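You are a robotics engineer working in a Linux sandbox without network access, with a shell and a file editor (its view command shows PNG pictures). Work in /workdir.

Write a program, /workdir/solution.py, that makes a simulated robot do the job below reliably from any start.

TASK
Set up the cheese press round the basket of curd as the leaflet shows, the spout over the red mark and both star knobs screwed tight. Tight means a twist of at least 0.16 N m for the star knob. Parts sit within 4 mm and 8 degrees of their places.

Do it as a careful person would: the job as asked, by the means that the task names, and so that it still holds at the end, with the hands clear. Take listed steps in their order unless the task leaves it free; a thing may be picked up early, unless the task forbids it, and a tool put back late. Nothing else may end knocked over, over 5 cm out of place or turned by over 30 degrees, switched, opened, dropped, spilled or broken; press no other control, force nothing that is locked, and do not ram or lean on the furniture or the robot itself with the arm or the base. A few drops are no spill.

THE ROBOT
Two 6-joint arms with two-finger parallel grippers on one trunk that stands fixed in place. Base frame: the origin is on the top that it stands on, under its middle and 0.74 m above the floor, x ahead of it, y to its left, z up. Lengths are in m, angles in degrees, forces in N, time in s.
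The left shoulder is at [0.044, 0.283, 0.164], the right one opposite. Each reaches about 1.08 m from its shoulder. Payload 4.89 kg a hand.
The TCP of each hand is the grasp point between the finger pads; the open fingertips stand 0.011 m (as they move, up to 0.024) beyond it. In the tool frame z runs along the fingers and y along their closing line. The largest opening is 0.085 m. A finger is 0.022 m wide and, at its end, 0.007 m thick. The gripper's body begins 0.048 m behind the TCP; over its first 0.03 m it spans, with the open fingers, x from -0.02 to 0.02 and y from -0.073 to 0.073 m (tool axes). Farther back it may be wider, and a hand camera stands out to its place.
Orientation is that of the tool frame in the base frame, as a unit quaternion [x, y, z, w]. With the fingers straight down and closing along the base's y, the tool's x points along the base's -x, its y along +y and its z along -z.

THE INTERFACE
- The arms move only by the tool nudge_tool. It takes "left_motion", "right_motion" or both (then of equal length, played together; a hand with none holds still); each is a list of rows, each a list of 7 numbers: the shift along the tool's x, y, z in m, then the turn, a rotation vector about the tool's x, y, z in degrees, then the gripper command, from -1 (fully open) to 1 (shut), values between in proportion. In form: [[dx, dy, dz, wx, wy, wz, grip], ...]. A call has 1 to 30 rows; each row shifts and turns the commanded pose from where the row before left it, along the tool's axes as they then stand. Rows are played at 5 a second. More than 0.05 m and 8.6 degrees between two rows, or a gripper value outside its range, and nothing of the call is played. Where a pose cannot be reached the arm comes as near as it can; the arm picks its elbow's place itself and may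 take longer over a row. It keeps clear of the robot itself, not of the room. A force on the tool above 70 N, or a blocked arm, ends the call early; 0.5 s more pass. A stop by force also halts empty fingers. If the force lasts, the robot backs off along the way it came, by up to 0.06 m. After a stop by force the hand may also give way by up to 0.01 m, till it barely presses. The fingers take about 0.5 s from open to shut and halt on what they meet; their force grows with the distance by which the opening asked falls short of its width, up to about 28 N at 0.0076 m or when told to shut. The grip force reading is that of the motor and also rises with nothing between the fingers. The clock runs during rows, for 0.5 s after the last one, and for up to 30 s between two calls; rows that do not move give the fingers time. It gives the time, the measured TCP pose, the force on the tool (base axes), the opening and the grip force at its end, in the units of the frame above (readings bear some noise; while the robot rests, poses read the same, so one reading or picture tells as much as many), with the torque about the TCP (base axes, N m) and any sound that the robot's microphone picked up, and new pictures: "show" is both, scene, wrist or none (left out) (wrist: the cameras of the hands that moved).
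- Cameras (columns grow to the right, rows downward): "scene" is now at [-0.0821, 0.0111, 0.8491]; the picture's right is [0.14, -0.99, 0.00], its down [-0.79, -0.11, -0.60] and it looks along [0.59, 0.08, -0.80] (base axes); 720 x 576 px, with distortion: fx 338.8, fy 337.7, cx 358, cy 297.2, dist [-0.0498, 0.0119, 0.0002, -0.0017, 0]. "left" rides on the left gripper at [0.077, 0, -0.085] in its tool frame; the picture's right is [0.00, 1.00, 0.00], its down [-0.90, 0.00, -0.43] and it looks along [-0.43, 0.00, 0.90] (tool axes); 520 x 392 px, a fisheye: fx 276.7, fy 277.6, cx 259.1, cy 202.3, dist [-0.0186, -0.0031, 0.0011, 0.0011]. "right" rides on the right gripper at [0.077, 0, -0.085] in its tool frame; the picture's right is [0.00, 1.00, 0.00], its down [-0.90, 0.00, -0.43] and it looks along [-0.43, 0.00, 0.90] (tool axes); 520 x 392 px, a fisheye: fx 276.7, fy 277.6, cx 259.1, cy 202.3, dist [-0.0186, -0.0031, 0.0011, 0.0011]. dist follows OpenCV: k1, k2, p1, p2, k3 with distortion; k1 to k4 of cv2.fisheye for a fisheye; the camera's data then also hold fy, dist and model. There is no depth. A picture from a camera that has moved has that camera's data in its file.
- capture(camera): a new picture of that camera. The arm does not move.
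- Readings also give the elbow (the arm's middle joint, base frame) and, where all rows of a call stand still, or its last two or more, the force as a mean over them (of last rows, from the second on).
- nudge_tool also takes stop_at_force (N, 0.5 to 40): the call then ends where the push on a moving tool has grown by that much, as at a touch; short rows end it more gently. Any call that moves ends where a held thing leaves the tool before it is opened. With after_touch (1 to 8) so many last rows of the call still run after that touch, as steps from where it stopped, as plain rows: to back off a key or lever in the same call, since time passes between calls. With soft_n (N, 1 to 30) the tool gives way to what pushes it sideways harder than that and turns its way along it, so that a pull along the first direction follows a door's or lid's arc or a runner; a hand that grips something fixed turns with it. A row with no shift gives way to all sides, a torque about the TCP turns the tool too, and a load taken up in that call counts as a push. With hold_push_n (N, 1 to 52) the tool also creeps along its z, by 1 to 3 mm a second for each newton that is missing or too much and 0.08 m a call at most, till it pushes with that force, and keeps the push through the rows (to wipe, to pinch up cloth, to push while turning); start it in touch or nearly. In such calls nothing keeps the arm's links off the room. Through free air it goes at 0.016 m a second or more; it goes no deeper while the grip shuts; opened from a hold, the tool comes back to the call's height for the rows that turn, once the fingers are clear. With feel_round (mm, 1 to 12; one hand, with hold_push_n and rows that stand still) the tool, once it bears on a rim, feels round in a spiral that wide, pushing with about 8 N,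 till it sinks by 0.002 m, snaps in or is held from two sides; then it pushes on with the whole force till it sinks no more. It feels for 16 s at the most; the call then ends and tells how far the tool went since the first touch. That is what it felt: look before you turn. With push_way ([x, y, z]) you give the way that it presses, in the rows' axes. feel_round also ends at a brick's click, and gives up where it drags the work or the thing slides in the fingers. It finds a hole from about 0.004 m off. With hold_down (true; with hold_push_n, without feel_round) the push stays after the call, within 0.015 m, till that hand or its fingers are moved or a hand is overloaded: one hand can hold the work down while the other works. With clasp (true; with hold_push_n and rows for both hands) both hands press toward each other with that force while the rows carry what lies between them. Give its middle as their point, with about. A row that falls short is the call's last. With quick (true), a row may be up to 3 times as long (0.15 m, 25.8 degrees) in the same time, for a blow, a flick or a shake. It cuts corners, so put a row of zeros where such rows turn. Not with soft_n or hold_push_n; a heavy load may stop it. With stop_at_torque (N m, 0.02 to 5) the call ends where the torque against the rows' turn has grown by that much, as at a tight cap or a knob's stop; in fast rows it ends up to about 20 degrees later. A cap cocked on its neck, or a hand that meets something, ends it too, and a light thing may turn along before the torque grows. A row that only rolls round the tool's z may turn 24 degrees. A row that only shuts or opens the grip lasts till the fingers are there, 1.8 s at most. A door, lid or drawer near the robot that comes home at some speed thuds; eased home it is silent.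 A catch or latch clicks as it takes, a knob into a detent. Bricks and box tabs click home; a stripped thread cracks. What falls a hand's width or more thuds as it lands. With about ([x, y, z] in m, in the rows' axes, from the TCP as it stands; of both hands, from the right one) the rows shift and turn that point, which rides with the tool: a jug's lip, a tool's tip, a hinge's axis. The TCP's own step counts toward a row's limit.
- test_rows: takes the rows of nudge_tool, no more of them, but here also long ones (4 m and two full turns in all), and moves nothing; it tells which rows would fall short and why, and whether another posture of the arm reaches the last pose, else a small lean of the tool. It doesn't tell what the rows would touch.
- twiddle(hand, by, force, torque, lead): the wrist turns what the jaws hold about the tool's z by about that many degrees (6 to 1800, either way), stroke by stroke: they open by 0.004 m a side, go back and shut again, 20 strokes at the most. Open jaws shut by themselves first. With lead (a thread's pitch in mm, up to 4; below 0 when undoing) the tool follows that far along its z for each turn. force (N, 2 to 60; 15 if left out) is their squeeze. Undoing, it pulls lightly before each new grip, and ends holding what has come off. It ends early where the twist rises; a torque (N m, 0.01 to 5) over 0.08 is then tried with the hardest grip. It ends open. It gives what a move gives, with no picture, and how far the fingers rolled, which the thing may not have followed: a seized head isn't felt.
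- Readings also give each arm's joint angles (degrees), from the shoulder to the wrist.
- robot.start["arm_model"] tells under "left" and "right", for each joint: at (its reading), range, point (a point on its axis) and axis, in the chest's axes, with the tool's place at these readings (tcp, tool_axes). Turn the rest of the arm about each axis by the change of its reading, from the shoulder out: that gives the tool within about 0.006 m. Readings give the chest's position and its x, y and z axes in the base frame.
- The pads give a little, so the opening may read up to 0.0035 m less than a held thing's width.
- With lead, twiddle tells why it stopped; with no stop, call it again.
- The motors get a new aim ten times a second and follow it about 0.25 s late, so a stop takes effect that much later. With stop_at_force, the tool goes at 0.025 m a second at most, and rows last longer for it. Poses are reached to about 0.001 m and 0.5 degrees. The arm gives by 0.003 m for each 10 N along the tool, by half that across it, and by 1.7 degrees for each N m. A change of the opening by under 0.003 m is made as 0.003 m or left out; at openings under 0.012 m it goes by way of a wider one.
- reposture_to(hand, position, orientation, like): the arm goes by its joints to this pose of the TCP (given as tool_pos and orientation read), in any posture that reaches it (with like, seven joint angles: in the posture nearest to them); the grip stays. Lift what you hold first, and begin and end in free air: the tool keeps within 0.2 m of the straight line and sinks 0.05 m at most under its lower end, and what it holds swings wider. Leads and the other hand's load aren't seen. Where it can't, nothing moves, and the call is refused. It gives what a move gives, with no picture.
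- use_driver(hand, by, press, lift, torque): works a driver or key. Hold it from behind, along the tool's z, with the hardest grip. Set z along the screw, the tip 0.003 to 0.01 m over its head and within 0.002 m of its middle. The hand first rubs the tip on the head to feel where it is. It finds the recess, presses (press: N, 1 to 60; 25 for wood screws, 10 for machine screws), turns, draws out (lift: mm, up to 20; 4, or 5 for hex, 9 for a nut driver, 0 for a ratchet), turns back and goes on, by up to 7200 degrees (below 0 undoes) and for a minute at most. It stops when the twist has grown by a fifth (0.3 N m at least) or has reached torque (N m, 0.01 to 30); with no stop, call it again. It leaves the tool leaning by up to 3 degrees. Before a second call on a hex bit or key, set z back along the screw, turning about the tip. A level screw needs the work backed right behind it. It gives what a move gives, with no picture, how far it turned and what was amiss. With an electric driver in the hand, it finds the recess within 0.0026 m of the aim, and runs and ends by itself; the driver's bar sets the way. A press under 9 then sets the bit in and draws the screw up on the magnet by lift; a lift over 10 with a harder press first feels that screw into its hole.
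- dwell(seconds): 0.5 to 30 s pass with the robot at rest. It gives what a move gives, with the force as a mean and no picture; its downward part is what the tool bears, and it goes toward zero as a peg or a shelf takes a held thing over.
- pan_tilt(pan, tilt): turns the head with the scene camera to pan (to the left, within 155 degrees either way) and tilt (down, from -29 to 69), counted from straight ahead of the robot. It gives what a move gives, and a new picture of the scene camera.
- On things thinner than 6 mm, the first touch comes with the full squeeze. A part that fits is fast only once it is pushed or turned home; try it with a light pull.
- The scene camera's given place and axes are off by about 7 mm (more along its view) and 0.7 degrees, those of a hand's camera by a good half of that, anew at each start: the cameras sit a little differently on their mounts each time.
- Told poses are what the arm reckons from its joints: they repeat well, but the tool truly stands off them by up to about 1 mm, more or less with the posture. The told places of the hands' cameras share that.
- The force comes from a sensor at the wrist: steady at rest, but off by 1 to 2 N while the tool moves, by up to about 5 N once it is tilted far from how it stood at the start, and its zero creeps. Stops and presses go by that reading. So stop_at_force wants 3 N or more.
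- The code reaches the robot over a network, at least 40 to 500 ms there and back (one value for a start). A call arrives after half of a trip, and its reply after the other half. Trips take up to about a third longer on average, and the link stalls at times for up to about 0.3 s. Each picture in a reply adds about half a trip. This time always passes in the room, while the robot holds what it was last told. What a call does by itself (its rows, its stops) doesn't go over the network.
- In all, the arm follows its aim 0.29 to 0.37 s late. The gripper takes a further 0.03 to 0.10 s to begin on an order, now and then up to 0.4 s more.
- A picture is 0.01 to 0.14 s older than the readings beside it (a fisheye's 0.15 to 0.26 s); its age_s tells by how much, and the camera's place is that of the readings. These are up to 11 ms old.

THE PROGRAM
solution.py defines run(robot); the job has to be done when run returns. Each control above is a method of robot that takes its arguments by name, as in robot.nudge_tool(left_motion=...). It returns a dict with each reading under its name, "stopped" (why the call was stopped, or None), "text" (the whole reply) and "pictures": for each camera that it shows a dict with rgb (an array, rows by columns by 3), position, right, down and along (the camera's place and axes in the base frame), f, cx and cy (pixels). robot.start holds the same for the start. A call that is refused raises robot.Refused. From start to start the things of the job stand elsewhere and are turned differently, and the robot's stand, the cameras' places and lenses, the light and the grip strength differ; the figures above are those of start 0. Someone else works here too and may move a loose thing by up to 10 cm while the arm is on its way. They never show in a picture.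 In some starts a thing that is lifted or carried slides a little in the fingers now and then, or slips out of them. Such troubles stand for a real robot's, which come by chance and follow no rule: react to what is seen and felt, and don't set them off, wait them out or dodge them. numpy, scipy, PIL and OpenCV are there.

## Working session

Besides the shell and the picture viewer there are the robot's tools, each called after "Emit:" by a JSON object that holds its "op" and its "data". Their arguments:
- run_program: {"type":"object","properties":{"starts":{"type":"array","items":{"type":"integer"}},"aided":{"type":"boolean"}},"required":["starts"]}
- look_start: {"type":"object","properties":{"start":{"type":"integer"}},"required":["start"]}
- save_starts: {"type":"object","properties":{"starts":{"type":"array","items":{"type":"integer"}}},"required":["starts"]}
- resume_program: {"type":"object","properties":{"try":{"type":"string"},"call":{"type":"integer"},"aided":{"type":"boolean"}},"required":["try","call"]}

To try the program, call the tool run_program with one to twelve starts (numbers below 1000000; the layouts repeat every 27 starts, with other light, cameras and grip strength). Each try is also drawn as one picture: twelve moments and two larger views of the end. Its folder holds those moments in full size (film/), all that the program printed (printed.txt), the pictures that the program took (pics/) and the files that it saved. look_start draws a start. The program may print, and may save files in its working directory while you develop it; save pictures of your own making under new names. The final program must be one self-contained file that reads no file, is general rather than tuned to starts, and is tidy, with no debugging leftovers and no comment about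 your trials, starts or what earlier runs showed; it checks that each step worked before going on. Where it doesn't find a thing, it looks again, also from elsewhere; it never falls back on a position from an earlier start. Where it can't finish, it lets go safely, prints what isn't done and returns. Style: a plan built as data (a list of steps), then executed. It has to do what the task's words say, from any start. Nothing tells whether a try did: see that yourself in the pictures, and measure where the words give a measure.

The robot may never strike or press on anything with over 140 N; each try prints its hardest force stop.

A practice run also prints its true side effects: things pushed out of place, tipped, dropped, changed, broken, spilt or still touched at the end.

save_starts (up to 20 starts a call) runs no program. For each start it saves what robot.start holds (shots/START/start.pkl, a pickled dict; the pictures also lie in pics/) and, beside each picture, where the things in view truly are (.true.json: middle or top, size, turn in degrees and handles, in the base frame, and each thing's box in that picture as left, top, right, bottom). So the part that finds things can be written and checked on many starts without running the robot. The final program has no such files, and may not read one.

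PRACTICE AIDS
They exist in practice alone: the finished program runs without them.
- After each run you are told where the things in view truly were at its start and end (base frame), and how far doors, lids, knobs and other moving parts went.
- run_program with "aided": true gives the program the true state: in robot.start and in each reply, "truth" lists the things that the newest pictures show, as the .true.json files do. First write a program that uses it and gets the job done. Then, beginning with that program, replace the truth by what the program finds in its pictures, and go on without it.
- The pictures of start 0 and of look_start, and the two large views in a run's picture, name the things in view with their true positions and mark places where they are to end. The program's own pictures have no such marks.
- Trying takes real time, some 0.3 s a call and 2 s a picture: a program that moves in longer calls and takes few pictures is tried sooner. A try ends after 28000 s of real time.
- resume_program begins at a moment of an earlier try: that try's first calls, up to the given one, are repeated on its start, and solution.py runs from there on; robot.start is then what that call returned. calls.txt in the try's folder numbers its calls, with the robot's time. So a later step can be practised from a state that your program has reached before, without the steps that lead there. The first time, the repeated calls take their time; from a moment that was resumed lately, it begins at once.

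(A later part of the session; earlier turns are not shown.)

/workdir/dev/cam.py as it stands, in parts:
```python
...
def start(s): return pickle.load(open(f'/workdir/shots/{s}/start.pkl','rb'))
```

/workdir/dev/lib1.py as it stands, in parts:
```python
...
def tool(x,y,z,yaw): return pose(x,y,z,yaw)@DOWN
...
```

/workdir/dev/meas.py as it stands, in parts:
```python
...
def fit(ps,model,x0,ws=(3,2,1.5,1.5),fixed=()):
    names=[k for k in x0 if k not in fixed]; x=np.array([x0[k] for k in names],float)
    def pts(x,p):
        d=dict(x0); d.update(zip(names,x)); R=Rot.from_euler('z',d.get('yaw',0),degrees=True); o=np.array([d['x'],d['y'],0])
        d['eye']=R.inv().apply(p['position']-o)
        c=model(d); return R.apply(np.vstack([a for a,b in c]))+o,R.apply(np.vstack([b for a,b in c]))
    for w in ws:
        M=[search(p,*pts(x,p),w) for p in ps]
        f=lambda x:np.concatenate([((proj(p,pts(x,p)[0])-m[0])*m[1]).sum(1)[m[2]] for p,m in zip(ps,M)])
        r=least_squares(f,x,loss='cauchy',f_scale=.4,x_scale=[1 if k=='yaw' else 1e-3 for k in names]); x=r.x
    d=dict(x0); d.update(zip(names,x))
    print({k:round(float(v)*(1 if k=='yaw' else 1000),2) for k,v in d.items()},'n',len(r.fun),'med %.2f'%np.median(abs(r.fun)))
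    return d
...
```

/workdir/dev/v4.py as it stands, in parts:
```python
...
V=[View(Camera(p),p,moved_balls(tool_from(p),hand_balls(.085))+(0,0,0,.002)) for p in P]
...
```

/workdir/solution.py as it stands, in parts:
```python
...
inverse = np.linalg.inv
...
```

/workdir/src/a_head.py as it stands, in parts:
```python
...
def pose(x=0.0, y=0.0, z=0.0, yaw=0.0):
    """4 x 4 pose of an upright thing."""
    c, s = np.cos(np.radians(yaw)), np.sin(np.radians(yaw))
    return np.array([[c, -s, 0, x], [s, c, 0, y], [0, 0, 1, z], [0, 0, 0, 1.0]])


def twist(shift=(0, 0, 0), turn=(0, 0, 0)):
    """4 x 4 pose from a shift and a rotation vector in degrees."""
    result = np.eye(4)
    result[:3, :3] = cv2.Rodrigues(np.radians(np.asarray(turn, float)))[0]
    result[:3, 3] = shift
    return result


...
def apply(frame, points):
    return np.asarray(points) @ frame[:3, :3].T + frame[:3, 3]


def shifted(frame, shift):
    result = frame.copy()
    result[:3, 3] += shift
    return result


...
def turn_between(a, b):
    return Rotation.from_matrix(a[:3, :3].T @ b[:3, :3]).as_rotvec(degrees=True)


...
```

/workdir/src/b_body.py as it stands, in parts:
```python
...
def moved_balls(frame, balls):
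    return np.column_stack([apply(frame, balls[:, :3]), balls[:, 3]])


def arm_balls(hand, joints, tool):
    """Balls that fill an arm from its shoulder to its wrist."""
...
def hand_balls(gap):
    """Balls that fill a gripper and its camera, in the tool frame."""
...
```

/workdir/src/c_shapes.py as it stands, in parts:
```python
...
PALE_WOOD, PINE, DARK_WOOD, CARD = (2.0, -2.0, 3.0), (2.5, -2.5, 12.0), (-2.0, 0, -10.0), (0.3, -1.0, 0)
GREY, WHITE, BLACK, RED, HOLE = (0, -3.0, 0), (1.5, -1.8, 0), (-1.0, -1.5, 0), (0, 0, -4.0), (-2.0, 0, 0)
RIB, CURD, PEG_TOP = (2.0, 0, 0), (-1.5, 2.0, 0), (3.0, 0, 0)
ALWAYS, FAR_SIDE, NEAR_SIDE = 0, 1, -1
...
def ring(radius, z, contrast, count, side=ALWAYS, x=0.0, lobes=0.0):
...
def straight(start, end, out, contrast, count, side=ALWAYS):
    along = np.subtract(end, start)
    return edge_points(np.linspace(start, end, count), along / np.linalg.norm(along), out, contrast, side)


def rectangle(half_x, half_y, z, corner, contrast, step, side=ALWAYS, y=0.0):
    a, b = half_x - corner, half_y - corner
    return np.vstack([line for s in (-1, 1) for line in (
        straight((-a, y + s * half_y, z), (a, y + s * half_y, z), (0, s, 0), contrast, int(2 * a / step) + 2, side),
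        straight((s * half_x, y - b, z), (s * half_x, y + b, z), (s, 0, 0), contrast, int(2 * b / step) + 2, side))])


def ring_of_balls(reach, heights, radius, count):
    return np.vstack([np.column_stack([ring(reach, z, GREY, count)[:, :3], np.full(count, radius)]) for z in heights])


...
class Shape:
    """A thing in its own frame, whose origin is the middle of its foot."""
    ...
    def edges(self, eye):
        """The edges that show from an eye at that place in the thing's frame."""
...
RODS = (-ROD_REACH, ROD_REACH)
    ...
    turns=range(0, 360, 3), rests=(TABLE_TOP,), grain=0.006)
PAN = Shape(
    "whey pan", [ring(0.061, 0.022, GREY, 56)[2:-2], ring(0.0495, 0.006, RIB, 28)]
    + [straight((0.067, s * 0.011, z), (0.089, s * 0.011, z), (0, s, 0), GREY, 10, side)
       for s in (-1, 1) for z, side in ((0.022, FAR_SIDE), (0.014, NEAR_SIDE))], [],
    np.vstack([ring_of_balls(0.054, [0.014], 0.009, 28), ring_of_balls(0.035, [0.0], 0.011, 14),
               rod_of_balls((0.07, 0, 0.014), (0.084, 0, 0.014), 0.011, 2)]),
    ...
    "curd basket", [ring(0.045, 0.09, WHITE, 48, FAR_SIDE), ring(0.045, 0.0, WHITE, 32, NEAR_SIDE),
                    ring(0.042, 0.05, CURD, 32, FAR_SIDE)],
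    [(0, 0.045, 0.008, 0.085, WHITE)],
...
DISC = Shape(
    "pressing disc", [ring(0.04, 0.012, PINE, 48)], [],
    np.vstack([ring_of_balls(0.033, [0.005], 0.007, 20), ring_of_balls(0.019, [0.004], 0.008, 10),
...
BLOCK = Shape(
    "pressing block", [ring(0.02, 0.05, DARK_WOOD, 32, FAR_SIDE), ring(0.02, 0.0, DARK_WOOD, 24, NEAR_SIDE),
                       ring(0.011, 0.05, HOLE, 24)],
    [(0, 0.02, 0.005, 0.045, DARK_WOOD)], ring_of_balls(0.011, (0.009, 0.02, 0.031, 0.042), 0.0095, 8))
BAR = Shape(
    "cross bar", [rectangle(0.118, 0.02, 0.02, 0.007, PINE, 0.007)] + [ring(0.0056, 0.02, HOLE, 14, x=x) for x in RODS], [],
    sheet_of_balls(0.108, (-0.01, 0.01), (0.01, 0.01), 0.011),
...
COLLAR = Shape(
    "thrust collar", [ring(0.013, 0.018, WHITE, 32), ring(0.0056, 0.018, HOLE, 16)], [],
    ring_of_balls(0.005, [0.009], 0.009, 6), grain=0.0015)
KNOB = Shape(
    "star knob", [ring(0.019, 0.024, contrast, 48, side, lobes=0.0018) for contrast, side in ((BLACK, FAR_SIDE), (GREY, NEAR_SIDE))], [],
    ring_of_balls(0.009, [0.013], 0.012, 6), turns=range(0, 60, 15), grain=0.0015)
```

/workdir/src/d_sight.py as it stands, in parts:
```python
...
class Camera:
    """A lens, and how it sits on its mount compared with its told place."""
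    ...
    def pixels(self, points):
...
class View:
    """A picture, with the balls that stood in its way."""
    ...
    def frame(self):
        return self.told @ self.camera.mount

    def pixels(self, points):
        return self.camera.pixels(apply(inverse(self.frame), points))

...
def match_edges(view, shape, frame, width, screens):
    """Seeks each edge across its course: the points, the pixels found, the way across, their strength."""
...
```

View /workdir/m.png

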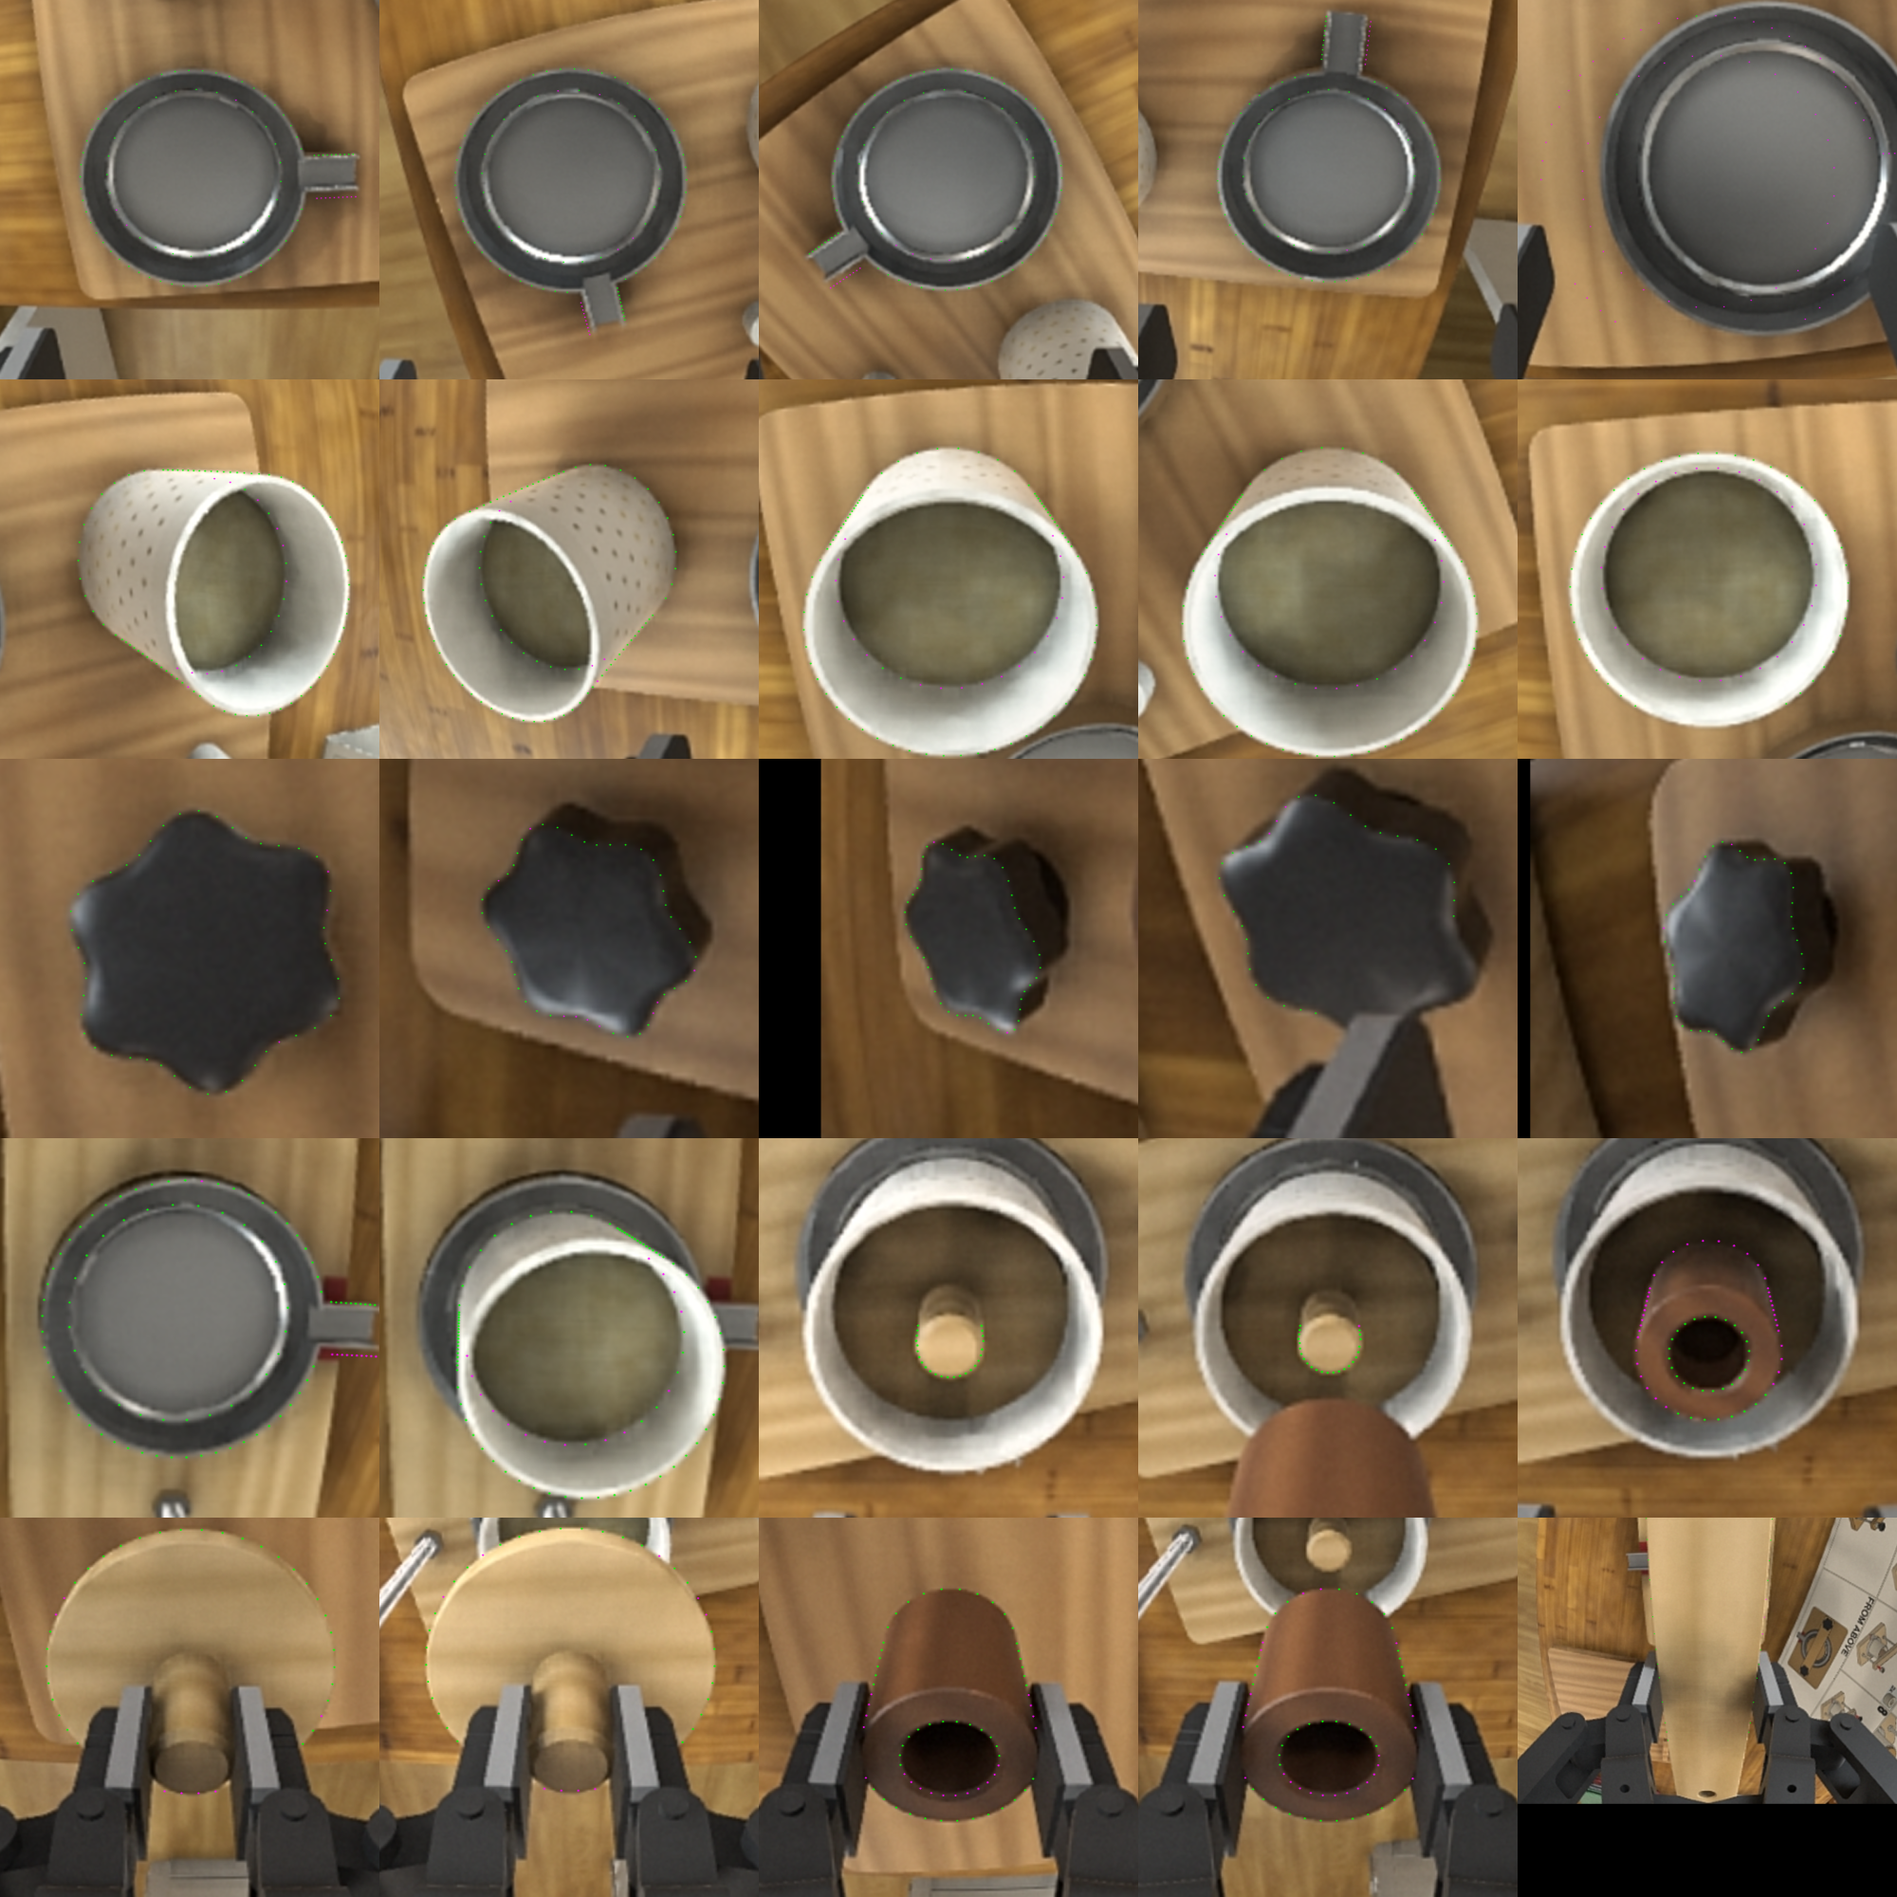

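```bash
cd /workdir/dev; cat > v5.py <<'E'
exec(open('v4.py').read().split('ims=[]')[0])
from scipy.optimize import least_squares
def tune(name,make,x0,G,idx):
    views=[V[i] for i in idx]; x=np.r_[x0,0,0,0]
    fr=lambda x:G@pose(x[-3],x[-2],0,x[-1]*1000)
    for w in (4,3,2,2,2):
        sh=make(*x[:-3]); M=[]
        for v in views:
            ev=sh.edges(apply(inverse(fr(x)),v.frame[:3,3])); pts,found,across,st,_=match_edges(v,sh,fr(x),w,NO_BALLS)
            allr=np.vstack(sh.rims); k=[np.argmin(np.abs(allr[:,:3]-p).sum(1)) for p in pts]; M.append((k,found,across,st>.2))
        def res(y):
            allr=np.vstack(make(*y[:-3]).rims)
            return np.concatenate([((v.pixels(apply(fr(y),allr[k,:3]))-f)*a).sum(1)[ok] for v,(k,f,a,ok) in zip(views,M)]+[(y-x)*30])
        r=least_squares(res,x,loss='cauchy',f_scale=.4,x_scale=1e-3); x=r.x
    print(name,np.round(x*1000,2),'med %.2f'%np.median(abs(r.fun)),'ok %.2f'%np.mean(np.concatenate([m[3] for m in M])))
S=lambda *r:Shape('',list(r),[],NO_BALLS)
tune('pan rim r z, rib r z, spout w z',lambda a,b,c,d,e,f:S(ring(a,b,GREY,56)[2:-2],ring(c,d,RIB,28),*[straight((.067,s*e,f),(.089,s*e,f),(0,s,0),GREY,10) for s in(-1,1)]),[.061,.022,.0495,.006,.0105,.021],pose(.6218,-.257,.016,94),range(22,29))
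tune('basket top r z, bottom r, curd r z',lambda a,b,c,d,e:S(ring(a,b,WHITE,48,FAR_SIDE),ring(c,0,WHITE,32,NEAR_SIDE),ring(d,e,CURD,32,FAR_SIDE)),[.045,.09,.045,.041,.05],pose(.4723,-.2677,.016),(23,26,27,32,33,34,35))
tune('disc top r z, bottom r',lambda a,b,c:S(ring(a,b,PINE,48,FAR_SIDE),ring(c,0.001,PINE,48,NEAR_SIDE)),[.04,.012,.04],pose(.6285,.3533,.016),range(10,16))
tune('disc top always',lambda a,b:S(ring(a,b,PINE,48)),[.04,.012],pose(.6285,.3533,.016),range(10,16))
tune('block top r z, bottom r, bore r z',lambda a,b,c,d,e:S(ring(a,b,DARK_WOOD,32,FAR_SIDE),ring(c,0,DARK_WOOD,24,NEAR_SIDE),ring(d,e,HOLE,24)),[.02,.05,.02,.0105,.05],pose(.5288,.345,.016),(10,11,12,13,14,16,19,20))
tune('bar a b z hole r z',lambda a,b,z,r,h:S(rectangle(.118,.02,.02,.007,PINE,.007)*np.r_[a/.118,b/.02,z/.02,np.ones(10)],*[ring(r,h,HOLE,14,x=x) for x in RODS]),[.118,.02,.02,.0056,.02],pose(.5324,.476,.024,4.9),(10,12,13,17,19,20,21))
tune('bar far/near',lambda b,z,b2,z2:S(rectangle(.118,.02,.02,.007,PINE,.007,FAR_SIDE)*np.r_[1,b/.02,z/.02,np.ones(10)],rectangle(.118,.02,.02,.007,PINE,.007,NEAR_SIDE)*np.r_[1,b2/.02,z2/.02,np.ones(10)],*[ring(.0056,.02,HOLE,14,x=x) for x in RODS]),[.02,.02,.02,.002],pose(.5324,.476,.024,4.9),(10,11,12,13,17,19,20,21))
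tune('collar r z bore r',lambda a,b,c:S(ring(a,b,WHITE,32),ring(c,b,HOLE,16)),[.013,.018,.0056],pose(.4435,-.1497,.016),(23,26,27,32,33,35,36,37))
tune('knob r z lobes',lambda a,b,c:S(*[ring(a,b,k,48,s,lobes=c) for k,s in ((BLACK,FAR_SIDE),(GREY,NEAR_SIDE))]),[.019,.024,.0018],pose(.4405,.3777,.016,35),(10,11,12,14,16,17,18,19))
tune('press a b z',lambda a,b,z:S(rectangle(.12,.078,.031,.014,PALE_WOOD,.008)*np.r_[a/.12,b/.078,z/.031,np.ones(10)]),[.12,.078,.031],pose(.4828,.0926,0,103.4),range(10))
E
python v5.py
```

```text
pan rim r z, rib r z, spout w z [61.69 20.95 49.3   7.7  10.26 15.08  0.15 -0.08  0.21] med 0.14 ok 1.00
basket top r z, bottom r, curd r z [45.09 89.27 45.05 40.9  49.3  -0.05  0.07 -1.91] med 0.18 ok 0.97
disc top r z, bottom r [40.   12.28 39.36 -0.41  0.28  1.3 ] med 0.30 ok 0.98
disc top always [39.86 12.83 -0.65  0.23  1.68] med 0.29 ok 0.99
block top r z, bottom r, bore r z [19.85 50.7  19.34 10.59 49.88 -0.19  0.18 -0.07] med 0.27 ok 1.00
bar a b z hole r z [117.84  19.95  21.22   5.63  20.52  -0.04  -0.25   0.  ] med 0.16 ok 1.00
bar far/near [20.01 21.05 20.15  2.26  0.08 -0.23 -0.  ] med 0.16 ok 1.00
collar r z bore r [12.99 16.36  5.39  0.01  0.36 -6.07] med 0.26 ok 0.97
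knob r z lobes [19.12 23.04  1.67 -0.03 -0.14 -0.1 ] med 0.23 ok 1.00
press a b z [120.36  78.26  30.87  -0.07  -0.09   0.06] med 0.11 ok 0.96
```

```bash
cd /workdir; python - <<'E'
p='src/c_shapes.py'; s=open(p).read()
a=s.index('PAN = Shape('); b=s.index('    np.vstack([ring_of_balls(0.054')
s=s[:a]+'''PAN = Shape(
    "whey pan", [ring(0.0616, 0.022, GREY, 56)[2:-2], ring(0.0493, 0.008, RIB, 28)]
    + [straight((0.067, s * 0.0103, 0.016), (0.089, s * 0.0103, 0.016), (0, s, 0), GREY, 12) for s in (-1, 1)], [],
'''+s[b:]
s=s.replace("ring(0.042, 0.05, CURD","ring(0.041, 0.05, CURD")
s=s.replace('''[ring(0.04, 0.012, PINE, 48)], [],''','''[ring(0.04, 0.012, PINE, 48, FAR_SIDE), ring(0.0395, 0.001, PINE, 48, NEAR_SIDE)], [],''')
s=s.replace("ring(0.011, 0.05, HOLE, 24)","ring(0.0106, 0.05, HOLE, 24)").replace("ring(0.02, 0.0, DARK_WOOD, 24, NEAR_SIDE)","ring(0.0195, 0.0, DARK_WOOD, 24, NEAR_SIDE)")
s=s.replace("ring(0.0056, 0.018, HOLE, 16)","ring(0.0054, 0.018, HOLE, 16)").replace("lobes=0.0018","lobes=0.0017")
s=s.replace('''[rectangle(0.118, 0.02, 0.02, 0.007, PINE, 0.007)] + [ring(0.0056, 0.02, HOLE, 14, x=x) for x in RODS], [],''',
 '''[rectangle(0.118, 0.02, z, 0.007, PINE, 0.008, side) for z, side in ((0.02, FAR_SIDE), (0.001, NEAR_SIDE))]
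    + [ring(0.0056, 0.02, HOLE, 16, x=x) for x in RODS], [],''')
s=s.replace('BAR = Shape(','''BORE = Shape("block's bore", BLOCK.rims[2:], [], BLOCK.balls)
BAR = Shape(''')
open(p,'w').write(s)
E
cat > src/e_arm.py <<'E'


# ---------------------------------------------------------------- driving an arm

class Setback(Exception):
    """Something did not go as it should."""


class Arm:
    """One arm with its latest readings. Every move starts from the measured pose."""

    def __init__(self, robot, hand):
        self.robot, self.hand = robot, hand
        self.camera = Camera(robot.start["pictures"][hand])
        self.calibrated = False
        self.load = NO_BALLS        # what it holds, in the tool frame
        self.read(robot.start)
        self.grip = float(np.clip(1 - 2 * self.gap / WIDE_OPEN, -1, 1))

    def read(self, reply):
        self.reply = reply
        self.tool = twist(reply[f"{self.hand}_tool_pos"])
        self.tool[:3, :3] = Rotation.from_quat(reply[f"{self.hand}_orientation"]).as_matrix()
        self.joints = np.delete(reply[f"{self.hand}_joint angles"], 2)
        self.gap = reply[f"{self.hand}_finger_gap"]
        self.force = np.array(reply[f"{self.hand}_wrist_force"])
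        self.moment = np.array(reply[f"{self.hand}_moment"])

    def balls(self):
        return np.vstack([arm_balls(self.hand, self.joints, self.tool),
                          moved_balls(self.tool, np.vstack([hand_balls(round(self.gap, 3)), self.load]))])

    def play(self, poses, **options):
        """Goes through the poses, one a row, and tells whether nothing stopped it."""
        rows = [[*map(float, apply(inverse(a), b[:3, 3])), *map(float, turn_between(a, b)), self.grip]
                for a, b in zip([self.tool] + poses, poses)]
        for first in range(0, len(rows), 30):
            self.read(self.robot.nudge_tool(**{f"{self.hand}_motion": rows[first:first + 30]}, **options))
            if self.reply["stopped"]:
                return False
        return True

    def follow(self, poses):
        """Goes through free air, and makes sure that it arrives."""
        arrived = self.play(poses)
        if not arrived or np.linalg.norm(self.tool[:3, 3] - poses[-1][:3, 3]) > 0.012:
            raise Setback(f"the {self.hand} arm did not arrive ({self.reply['stopped'] or 'it fell short'})")

    def move(self, goal, step=0.02):
        self.follow(line(self.tool, goal, step))

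    def settle(self, goal, within=0.0005):
        """Moves to the goal, and makes up for what is missing."""
        for _ in range(5):
            if np.linalg.norm(self.tool[:3, 3] - goal[:3, 3]) < within and np.linalg.norm(turn_between(self.tool, goal)) < 0.3:
                break
            self.move(goal, 0.015)

    def feel(self, goal, force=4.0, step=0.002):
        """Moves gently toward the goal, and tells whether it touched something on the way."""
        return not self.play(line(self.tool, goal, step), stop_at_force=force)

    def rest(self, rows=3, **options):
        return self.play([self.tool] * rows, **options)

    def jaws(self, gap):
        self.grip = float(np.clip(1 - 2 * gap / WIDE_OPEN, -1, 1))
        self.rest(1)

    def look(self):
        self.rest(1, show="wrist")
        fingers = moved_balls(self.tool, hand_balls(round(self.gap, 3))) + (0, 0, 0, 0.002)
        return View(self.camera, self.reply["pictures"][self.hand], fingers)
E
python - <<'E'
p='/workdir/src/a_head.py'; s=open(p).read()
s+='''

def line(start, end, step):
    """Poses from start to end in a straight line, one for each row of a move."""
    shift, turn = end[:3, 3] - start[:3, 3], turn_between(start, end)
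    count = max(1, int(np.ceil(max(np.linalg.norm(shift) / step, np.linalg.norm(turn) / 8))))
    return [shifted(start @ twist(turn=turn * share), shift * share) for share in np.arange(1, count + 1) / count]
'''
open(p,'w').write(s)
E
cat runs/016_start19/printed.txt | head -50; cat dev/e12.py | head -60; cat runs/013_start19/printed.txt | head -40
```

```text
hover          t=486.7 p=[0.5045, -0.0017, 0.2294] F=[-0.1, -0.2, 0.2] M=[0.04, 0.0, 0.0] gap=0.0344 gf=22.6 stop= {}
on             t=489.4 p=[0.5044, -0.0016, 0.2218] F=[-0.1, -0.5, 1.1] M=[0.07, -0.03, -0.02] gap=0.0344 gf=22.7 stop=stopped in row 10 (left hand): the force on the tool changed by as much as was asked; the commanded pose now l {}
     [(' base', [0.482, 0.093, 0.096], 104.0, 0), (' disc', [0.482, 0.092, 0.104], 95.0, 0), ('block', [0.482, 0.093, 0.118], 96.0, 0), ('s bar', [0.482, 0.092, 0.153], -76.0, 0), ('ollar', [0.46, 0.185, 0.172], 96.0, 0), ('ollar', [0.504, 0.001, 0.172], 95.0, 0), (' knob', [0.46, 0.185, 0.197], 60.0, 0), (' knob', [0.505, -0.003, 0.203], 180.0, 0)]
soft           t=491.4 p=[0.5044, -0.0016, 0.2218] F=[-0.3, -0.5, 3.1] M=[0.12, -0.02, -0.02] gap=0.0344 gf=22.7 stop= {}
     [(' base', [0.482, 0.093, 0.096], 104.0, 0), (' disc', [0.482, 0.092, 0.104], 95.0, 0), ('block', [0.482, 0.093, 0.118], 96.0, 0), ('s bar', [0.482, 0.092, 0.153], -76.0, 0), ('ollar', [0.46, 0.185, 0.172], 96.0, 0), ('ollar', [0.504, 0.001, 0.172], 95.0, 0), (' knob', [0.46, 0.185, 0.197], 60.0, 0), (' knob', [0.505, -0.003, 0.203], 180.0, 0)]
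turn           t=493.5 p=[0.5044, -0.0024, 0.2219] F=[-1.2, 0.2, 5.3] M=[0.04, 0.0, 0.01] gap=0.0344 gf=22.5 stop= {}
     [(' base', [0.482, 0.093, 0.096], 104.0, 0), (' disc', [0.482, 0.092, 0.104], 95.0, 0), ('block', [0.482, 0.093, 0.118], 96.0, 0), ('s bar', [0.482, 0.092, 0.153], -76.0, 0), ('ollar', [0.46, 0.185, 0.172], 96.0, 0), ('ollar', [0.504, 0.001, 0.172], 95.0, 0), (' knob', [0.46, 0.185, 0.197], 60.0, 0), (' knob', [0.503, -0.003, 0.203], 90.0, 0)]
turn           t=495.6 p=[0.505, -0.0013, 0.2214] F=[1.5, 2.5, 3.2] M=[0.06, -0.02, 0.02] gap=0.0344 gf=22.7 stop= {}
     [(' base', [0.483, 0.092, 0.096], 103.0, 0), (' disc', [0.483, 0.091, 0.104], 95.0, 0), ('block', [0.483, 0.092, 0.118], 96.0, 0), ('s bar', [0.482, 0.092, 0.153], -77.0, 0), ('ollar', [0.462, 0.185, 0.172], 95.0, 0), ('ollar', [0.504, 0.0, 0.172], 94.0, 0), (' knob', [0.462, 0.185, 0.197], 60.0, 0), (' knob', [0.504, -0.001, 0.203], 0.0, 0)]
turn           t=497.8 p=[0.5036, -0.001, 0.2211] F=[-4.9, 3.4, 3.8] M=[0.04, -0.1, 0.03] gap=0.0344 gf=22.6 stop= {}
     [(' base', [0.483, 0.092, 0.096], 103.0, 0), (' disc', [0.483, 0.091, 0.104], 95.0, 0), ('block', [0.483, 0.092, 0.118], 96.0, 0), ('s bar', [0.482, 0.092, 0.153], -77.0, 0), ('ollar', [0.462, 0.185, 0.172], 95.0, 0), ('ollar', [0.504, 0.0, 0.172], 94.0, 0), (' knob', [0.462, 0.185, 0.197], 60.0, 0), (' knob', [0.504, -0.001, 0.202], -90.0, 0)]
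pull           t=499.1 p=[0.5036, -0.001, 0.2211] F=[-4.5, 3.2, 1.9] M=[0.01, -0.11, 0.02] gap=0.0344 gf=22.5 stop=stopped in row 2 (left hand): the force on the tool changed by as much as was asked; the commanded pose now li {}
     [(' base', [0.483, 0.092, 0.096], 103.0, 0), (' disc', [0.483, 0.091, 0.104], 95.0, 0), ('block', [0.483, 0.092, 0.118], 96.0, 0), ('s bar', [0.482, 0.092, 0.153], -77.0, 0), ('ollar', [0.462, 0.185, 0.172], 95.0, 0), ('ollar', [0.504, 0.0, 0.172], 95.0, 0), (' knob', [0.462, 0.185, 0.197], 60.0, 0), (' knob', [0.504, -0.001, 0.202], -90.0, 0)]
tw 1800        t=562.8 p=[0.5047, -0.0004, 0.2176] F=[-0.4, -0.4, -0.2] M=[0.04, -0.04, -0.02] gap=0.0516 gf=0.1 stop= {'fingers rolled': 930.0, 'strokes': 6}
    ['fingers rolled: 930.0', 'strokes: 6'] 179.99816642504172
     [(' base', [0.483, 0.092, 0.096], 103.0, 0), (' disc', [0.482, 0.091, 0.104], 95.0, 0), ('block', [0.483, 0.092, 0.118], 96.0, 0), ('s bar', [0.482, 0.091, 0.153], -77.0, 0), ('ollar', [0.462, 0.185, 0.172], 95.0, 0), ('ollar', [0.504, 0.0, 0.172], 94.0, 0), (' knob', [0.462, 0.184, 0.197], 60.0, 0), (' knob', [0.504, -0.001, 0.198], 60.0, 0)]
tw 720         t=616.1 p=[0.5043, -0.0004, 0.2162] F=[-0.2, -0.8, 0.0] M=[0.11, -0.01, -0.02] gap=0.0516 gf=0.1 stop= {'fingers rolled': 720.0, 'strokes': 5}
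    ['fingers rolled: 720.0', 'strokes: 5'] 179.8835680339392
     [(' base', [0.483, 0.092, 0.096], 103.0, 0), (' disc', [0.482, 0.091, 0.104], 95.0, 0), ('block', [0.483, 0.092, 0.118], 96.0, 0), ('s bar', [0.482, 0.091, 0.153], -77.0, 0), ('ollar', [0.462, 0.184, 0.172], 95.0, 0), ('ollar', [0.504, 0.0, 0.172], 94.0, 0), (' knob', [0.462, 0.184, 0.197], 60.0, 0), (' knob', [0.504, -0.001, 0.195], 60.0, 0)]
def run(robot):
    st={'r':robot.start}
    a=L=Arm(robot,'left',st); R=Arm(robot,'right',st)
    P=pose(.4830,.0918,0,103.2)
    a.go(tool(*a.pose[:3,3],90)); a.go(tool(*a.pose[:3,3],0))
    tw(a,420,lead=1.5,torque=.25)
    a.jaw(.055); a.z(.26); exact(a,tool(.4617,.1843,.25,0)); a.touch(.2155); a.info('at 1')
    tw(a,900,lead=1.5,torque=.25); tw(a,720,lead=1.5,torque=.25)
    def probe():
        a.jaw(0); a.rest(); a.info('grip')
        for k in range(6):
            a.call([[0,0,0,0,0,2,1]]*2); a.rest(); a.info('probe'); 
            if abs(st['r']['left_moment'][2])>.2: break
        show(a,'probe'); a.jaw(.055); a.aim=a.pose
    probe()
    a.z(.26); exact(a,tool(.5043,-.0004,.25,0)); a.touch(.214); a.info('at 2')
    tw(a,720,lead=1.5,torque=.25); probe(); a.z(.3); show(a,'end')
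bar set        t=155.8 p=[0.482, 0.0925, 0.1679] F=[0.2, -0.2, 0.9] M=[0.0, 0.05, -0.01] gap=0.04 gf=22.7 stop=stopped in row 29 (left hand): the force on the tool changed by as much as was asked; the commanded pose now l {}
[([0.482, 0.092, 0.153], -77.0, 0, [0.143, 0.163])]
[([0.513, -0.144, 0.025], 94.0, 0, [0.016, 0.034]), ([0.443, -0.149, 0.025], 94.0, 0, [0.016, 0.034])]
down           t=173.7 p=[0.5132, -0.1438, 0.0424] F=[0.0, 0.4, 0.9] M=[-0.05, -0.01, 0.01] gap=0.0448 gf=0.0 stop= {}
grip           t=175.4 p=[0.5132, -0.1438, 0.0425] F=[-0.7, 0.4, 3.2] M=[-0.09, -0.02, 0.0] gap=0.026 gf=23.1 stop= {}
[([0.513, -0.144, 0.082], 94.0, 0, [0.073, 0.091]), ([0.443, -0.149, 0.025], 94.0, 0, [0.016, 0.034])]
(0, 0) rest [0.6, -0.2, 215.4] [0.1, 0.1, 0.3] [-0.03, 0.04, 0.02] [([0.46, 0.186, 0.198], 94.0, 0, [0.189, 0.207])]
(1, 0) IN [0.6, 0.1, 211.2] [-0.1, 0.2, 0.7] [-0.03, -0.01, 0.03] [([0.46, 0.186, 0.194], 95.0, 1, [0.185, 0.203])]
(2, 0) rest [1.4, -0.1, 216.3] [0.2, -0.1, 1.3] [-0.06, -0.01, 0.02] [([0.46, 0.186, 0.199], 95.0, 1, [0.19, 0.208])]
(-1, 0) IN [-0.7, 0.4, 210.9] [0.1, -0.2, 0.8] [0.01, 0.02, 0.01] [([0.46, 0.184, 0.193], 95.0, 0, [0.184, 0.202])]
(-2, 0) rest [-0.9, 0.2, 215.6] [0.1, 1.4, 0.0] [0.04, -0.01, 0.0] [([0.46, 0.184, 0.198], 95.0, 0, [0.189, 0.207])]
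(0, 1) rest [-0.7, 0.8, 215.8] [0.1, 0.0, 0.1] [0.01, 0.0, 0.0] [([0.46, 0.184, 0.198], 94.0, 1, [0.189, 0.208])]
(0, 2) rest [0.5, 2.0, 216.6] [0.6, 0.3, 0.6] [0.0, -0.04, 0.0] [([0.458, 0.185, 0.199], 95.0, 0, [0.19, 0.208])]
(0, -1) rest [-0.6, -0.7, 215.6] [-0.3, 0.1, 0.0] [-0.02, -0.03, -0.01] [([0.461, 0.184, 0.198], 95.0, 1, [0.189, 0.207])]
(0, -2) rest [0.2, -2.0, 217.0] [0.1, -0.1, 1.0] [0.0, 0.04, 0.01] [([0.462, 0.186, 0.2], 95.0, 0, [0.19, 0.209])]
(0, 0) IN [-0.4, 0.0, 210.8] [-0.1, 0.2, 0.7] [-0.02, -0.03, 0.0] [([0.46, 0.185, 0.194], 95.0, 0, [0.184, 0.203])]
collar set     t=239.6 p=[0.4608, 0.1846, 0.1901] F=[-0.1, -0.2, 0.5] M=[0.02, -0.02, 0.01] gap=0.026 gf=22.2 stop= {}
[([0.461, 0.185, 0.173], 95.0, 0, [0.164, 0.182]), ([0.443, -0.149, 0.025], 94.0, 0, [0.016, 0.034])]
[([0.46, 0.185, 0.172], 95.0, 0, [0.163, 0.181]), ([0.443, -0.149, 0.025], 94.0, 0, [0.016, 0.034])]
[([0.46, 0.185, 0.172], 95.0, 0, [0.163, 0.181]), ([0.443, -0.149, 0.025], 94.0, 0, [0.016, 0.034])]
down           t=254.1 p=[0.4433, -0.1489, 0.0419] F=[-0.1, 0.0, 1.1] M=[0.01, -0.02, 0.01] gap=0.0448 gf=0.1 stop= {}
grip           t=255.8 p=[0.4433, -0.1489, 0.0419] F=[0.0, 0.0, 1.2] M=[-0.01, -0.01, 0.01] gap=0.026 gf=23.1 stop= {}
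[([0.46, 0.185, 0.172], 95.0, 0, [0.163, 0.181]), ([0.443, -0.149, 0.083], 94.0, 0, [0.073, 0.092])]
(0, 0) IN [0.2, 0.1, 211.0] [0.0, 0.1, 0.8] [-0.03, 0.0, 0.01] [([0.504, 0.0, 0.194], 94.0, 0, [0.185, 0.203])]
collar set     t=268.9 p=[0.5042, 0.0003, 0.1894] F=[0.1, 0.1, 0.8] M=[-0.03, 0.01, 0.0] gap=0.026 gf=22.5 stop= {}
[([0.46, 0.185, 0.172], 95.0, 0, [0.163, 0.181]), ([0.504, 0.0, 0.173], 94.0, 0, [0.163, 0.182])]
[([0.46, 0.185, 0.172], 95.0, 0, [0.163, 0.181]), ([0.504, 0.0, 0.172], 95.0, 0, [0.163, 0.181])]
[([0.446, 0.308, 0.028], 95.0, 0, [0.016, 0.04]), ([0.44, 0.377, 0.028], 95.0, 0, [0.016, 0.04])]
knob grip 5    t=291.2 p=[0.4451, 0.3086, 0.046] F=[-0.6, -0.3, 0.0] M=[0.04, -0.05, -0.01] gap=0.04 gf=22.9 stop= {}
[([0.446, 0.308, 0.028], 95.0, 0, [0.016, 0.04]), ([0.44, 0.377, 0.028], 95.0, 0, [0.016, 0.04])]
knob grip 20   t=301.0 p=[0.4447, 0.3082, 0.0472] F=[0.0, -0.4, 0.1] M=[0.06, 0.02, 0.01] gap=0.0384 gf=22.7 stop= {}
[([0.446, 0.308, 0.028], 95.0, 0, [0.016, 0.04]), ([0.44, 0.377, 0.028], 95.0, 0, [0.016, 0.04])]
knob grip 35   t=310.8 p=[0.4453, 0.3081, 0.0475] F=[-0.4, -0.1, 0.2] M=[0.02, -0.05, 0.0] gap=0.0344 gf=22.5 stop= {}
[([0.446, 0.308, 0.028], 95.0, 0, [0.016, 0.04]), ([0.44, 0.377, 0.028], 95.0, 0, [0.016, 0.04])]
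knob grip 50   t=320.7 p=[0.4449, 0.3078, 0.048] F=[0.1, -0.2, 0.5] M=[0.02, 0.0, 0.0] gap=0.0384 gf=23.1 stop= {}
[([0.445, 0.308, 0.028], 95.0, 0, [0.016, 0.04]), ([0.44, 0.377, 0.028], 95.0, 0, [0.016, 0.04])]
knob grip 65   t=330.6 p=[0.4448, 0.3084, 0.0483] F=[0.2, -0.2, 0.4] M=[0.03, 0.02, 0.01] gap=0.04 gf=23.3 stop= {}
[([0.445, 0.308, 0.028], 95.0, 0, [0.016, 0.04]), ([0.44, 0.377, 0.028], 95.0, 0, [0.016, 0.04])]
```

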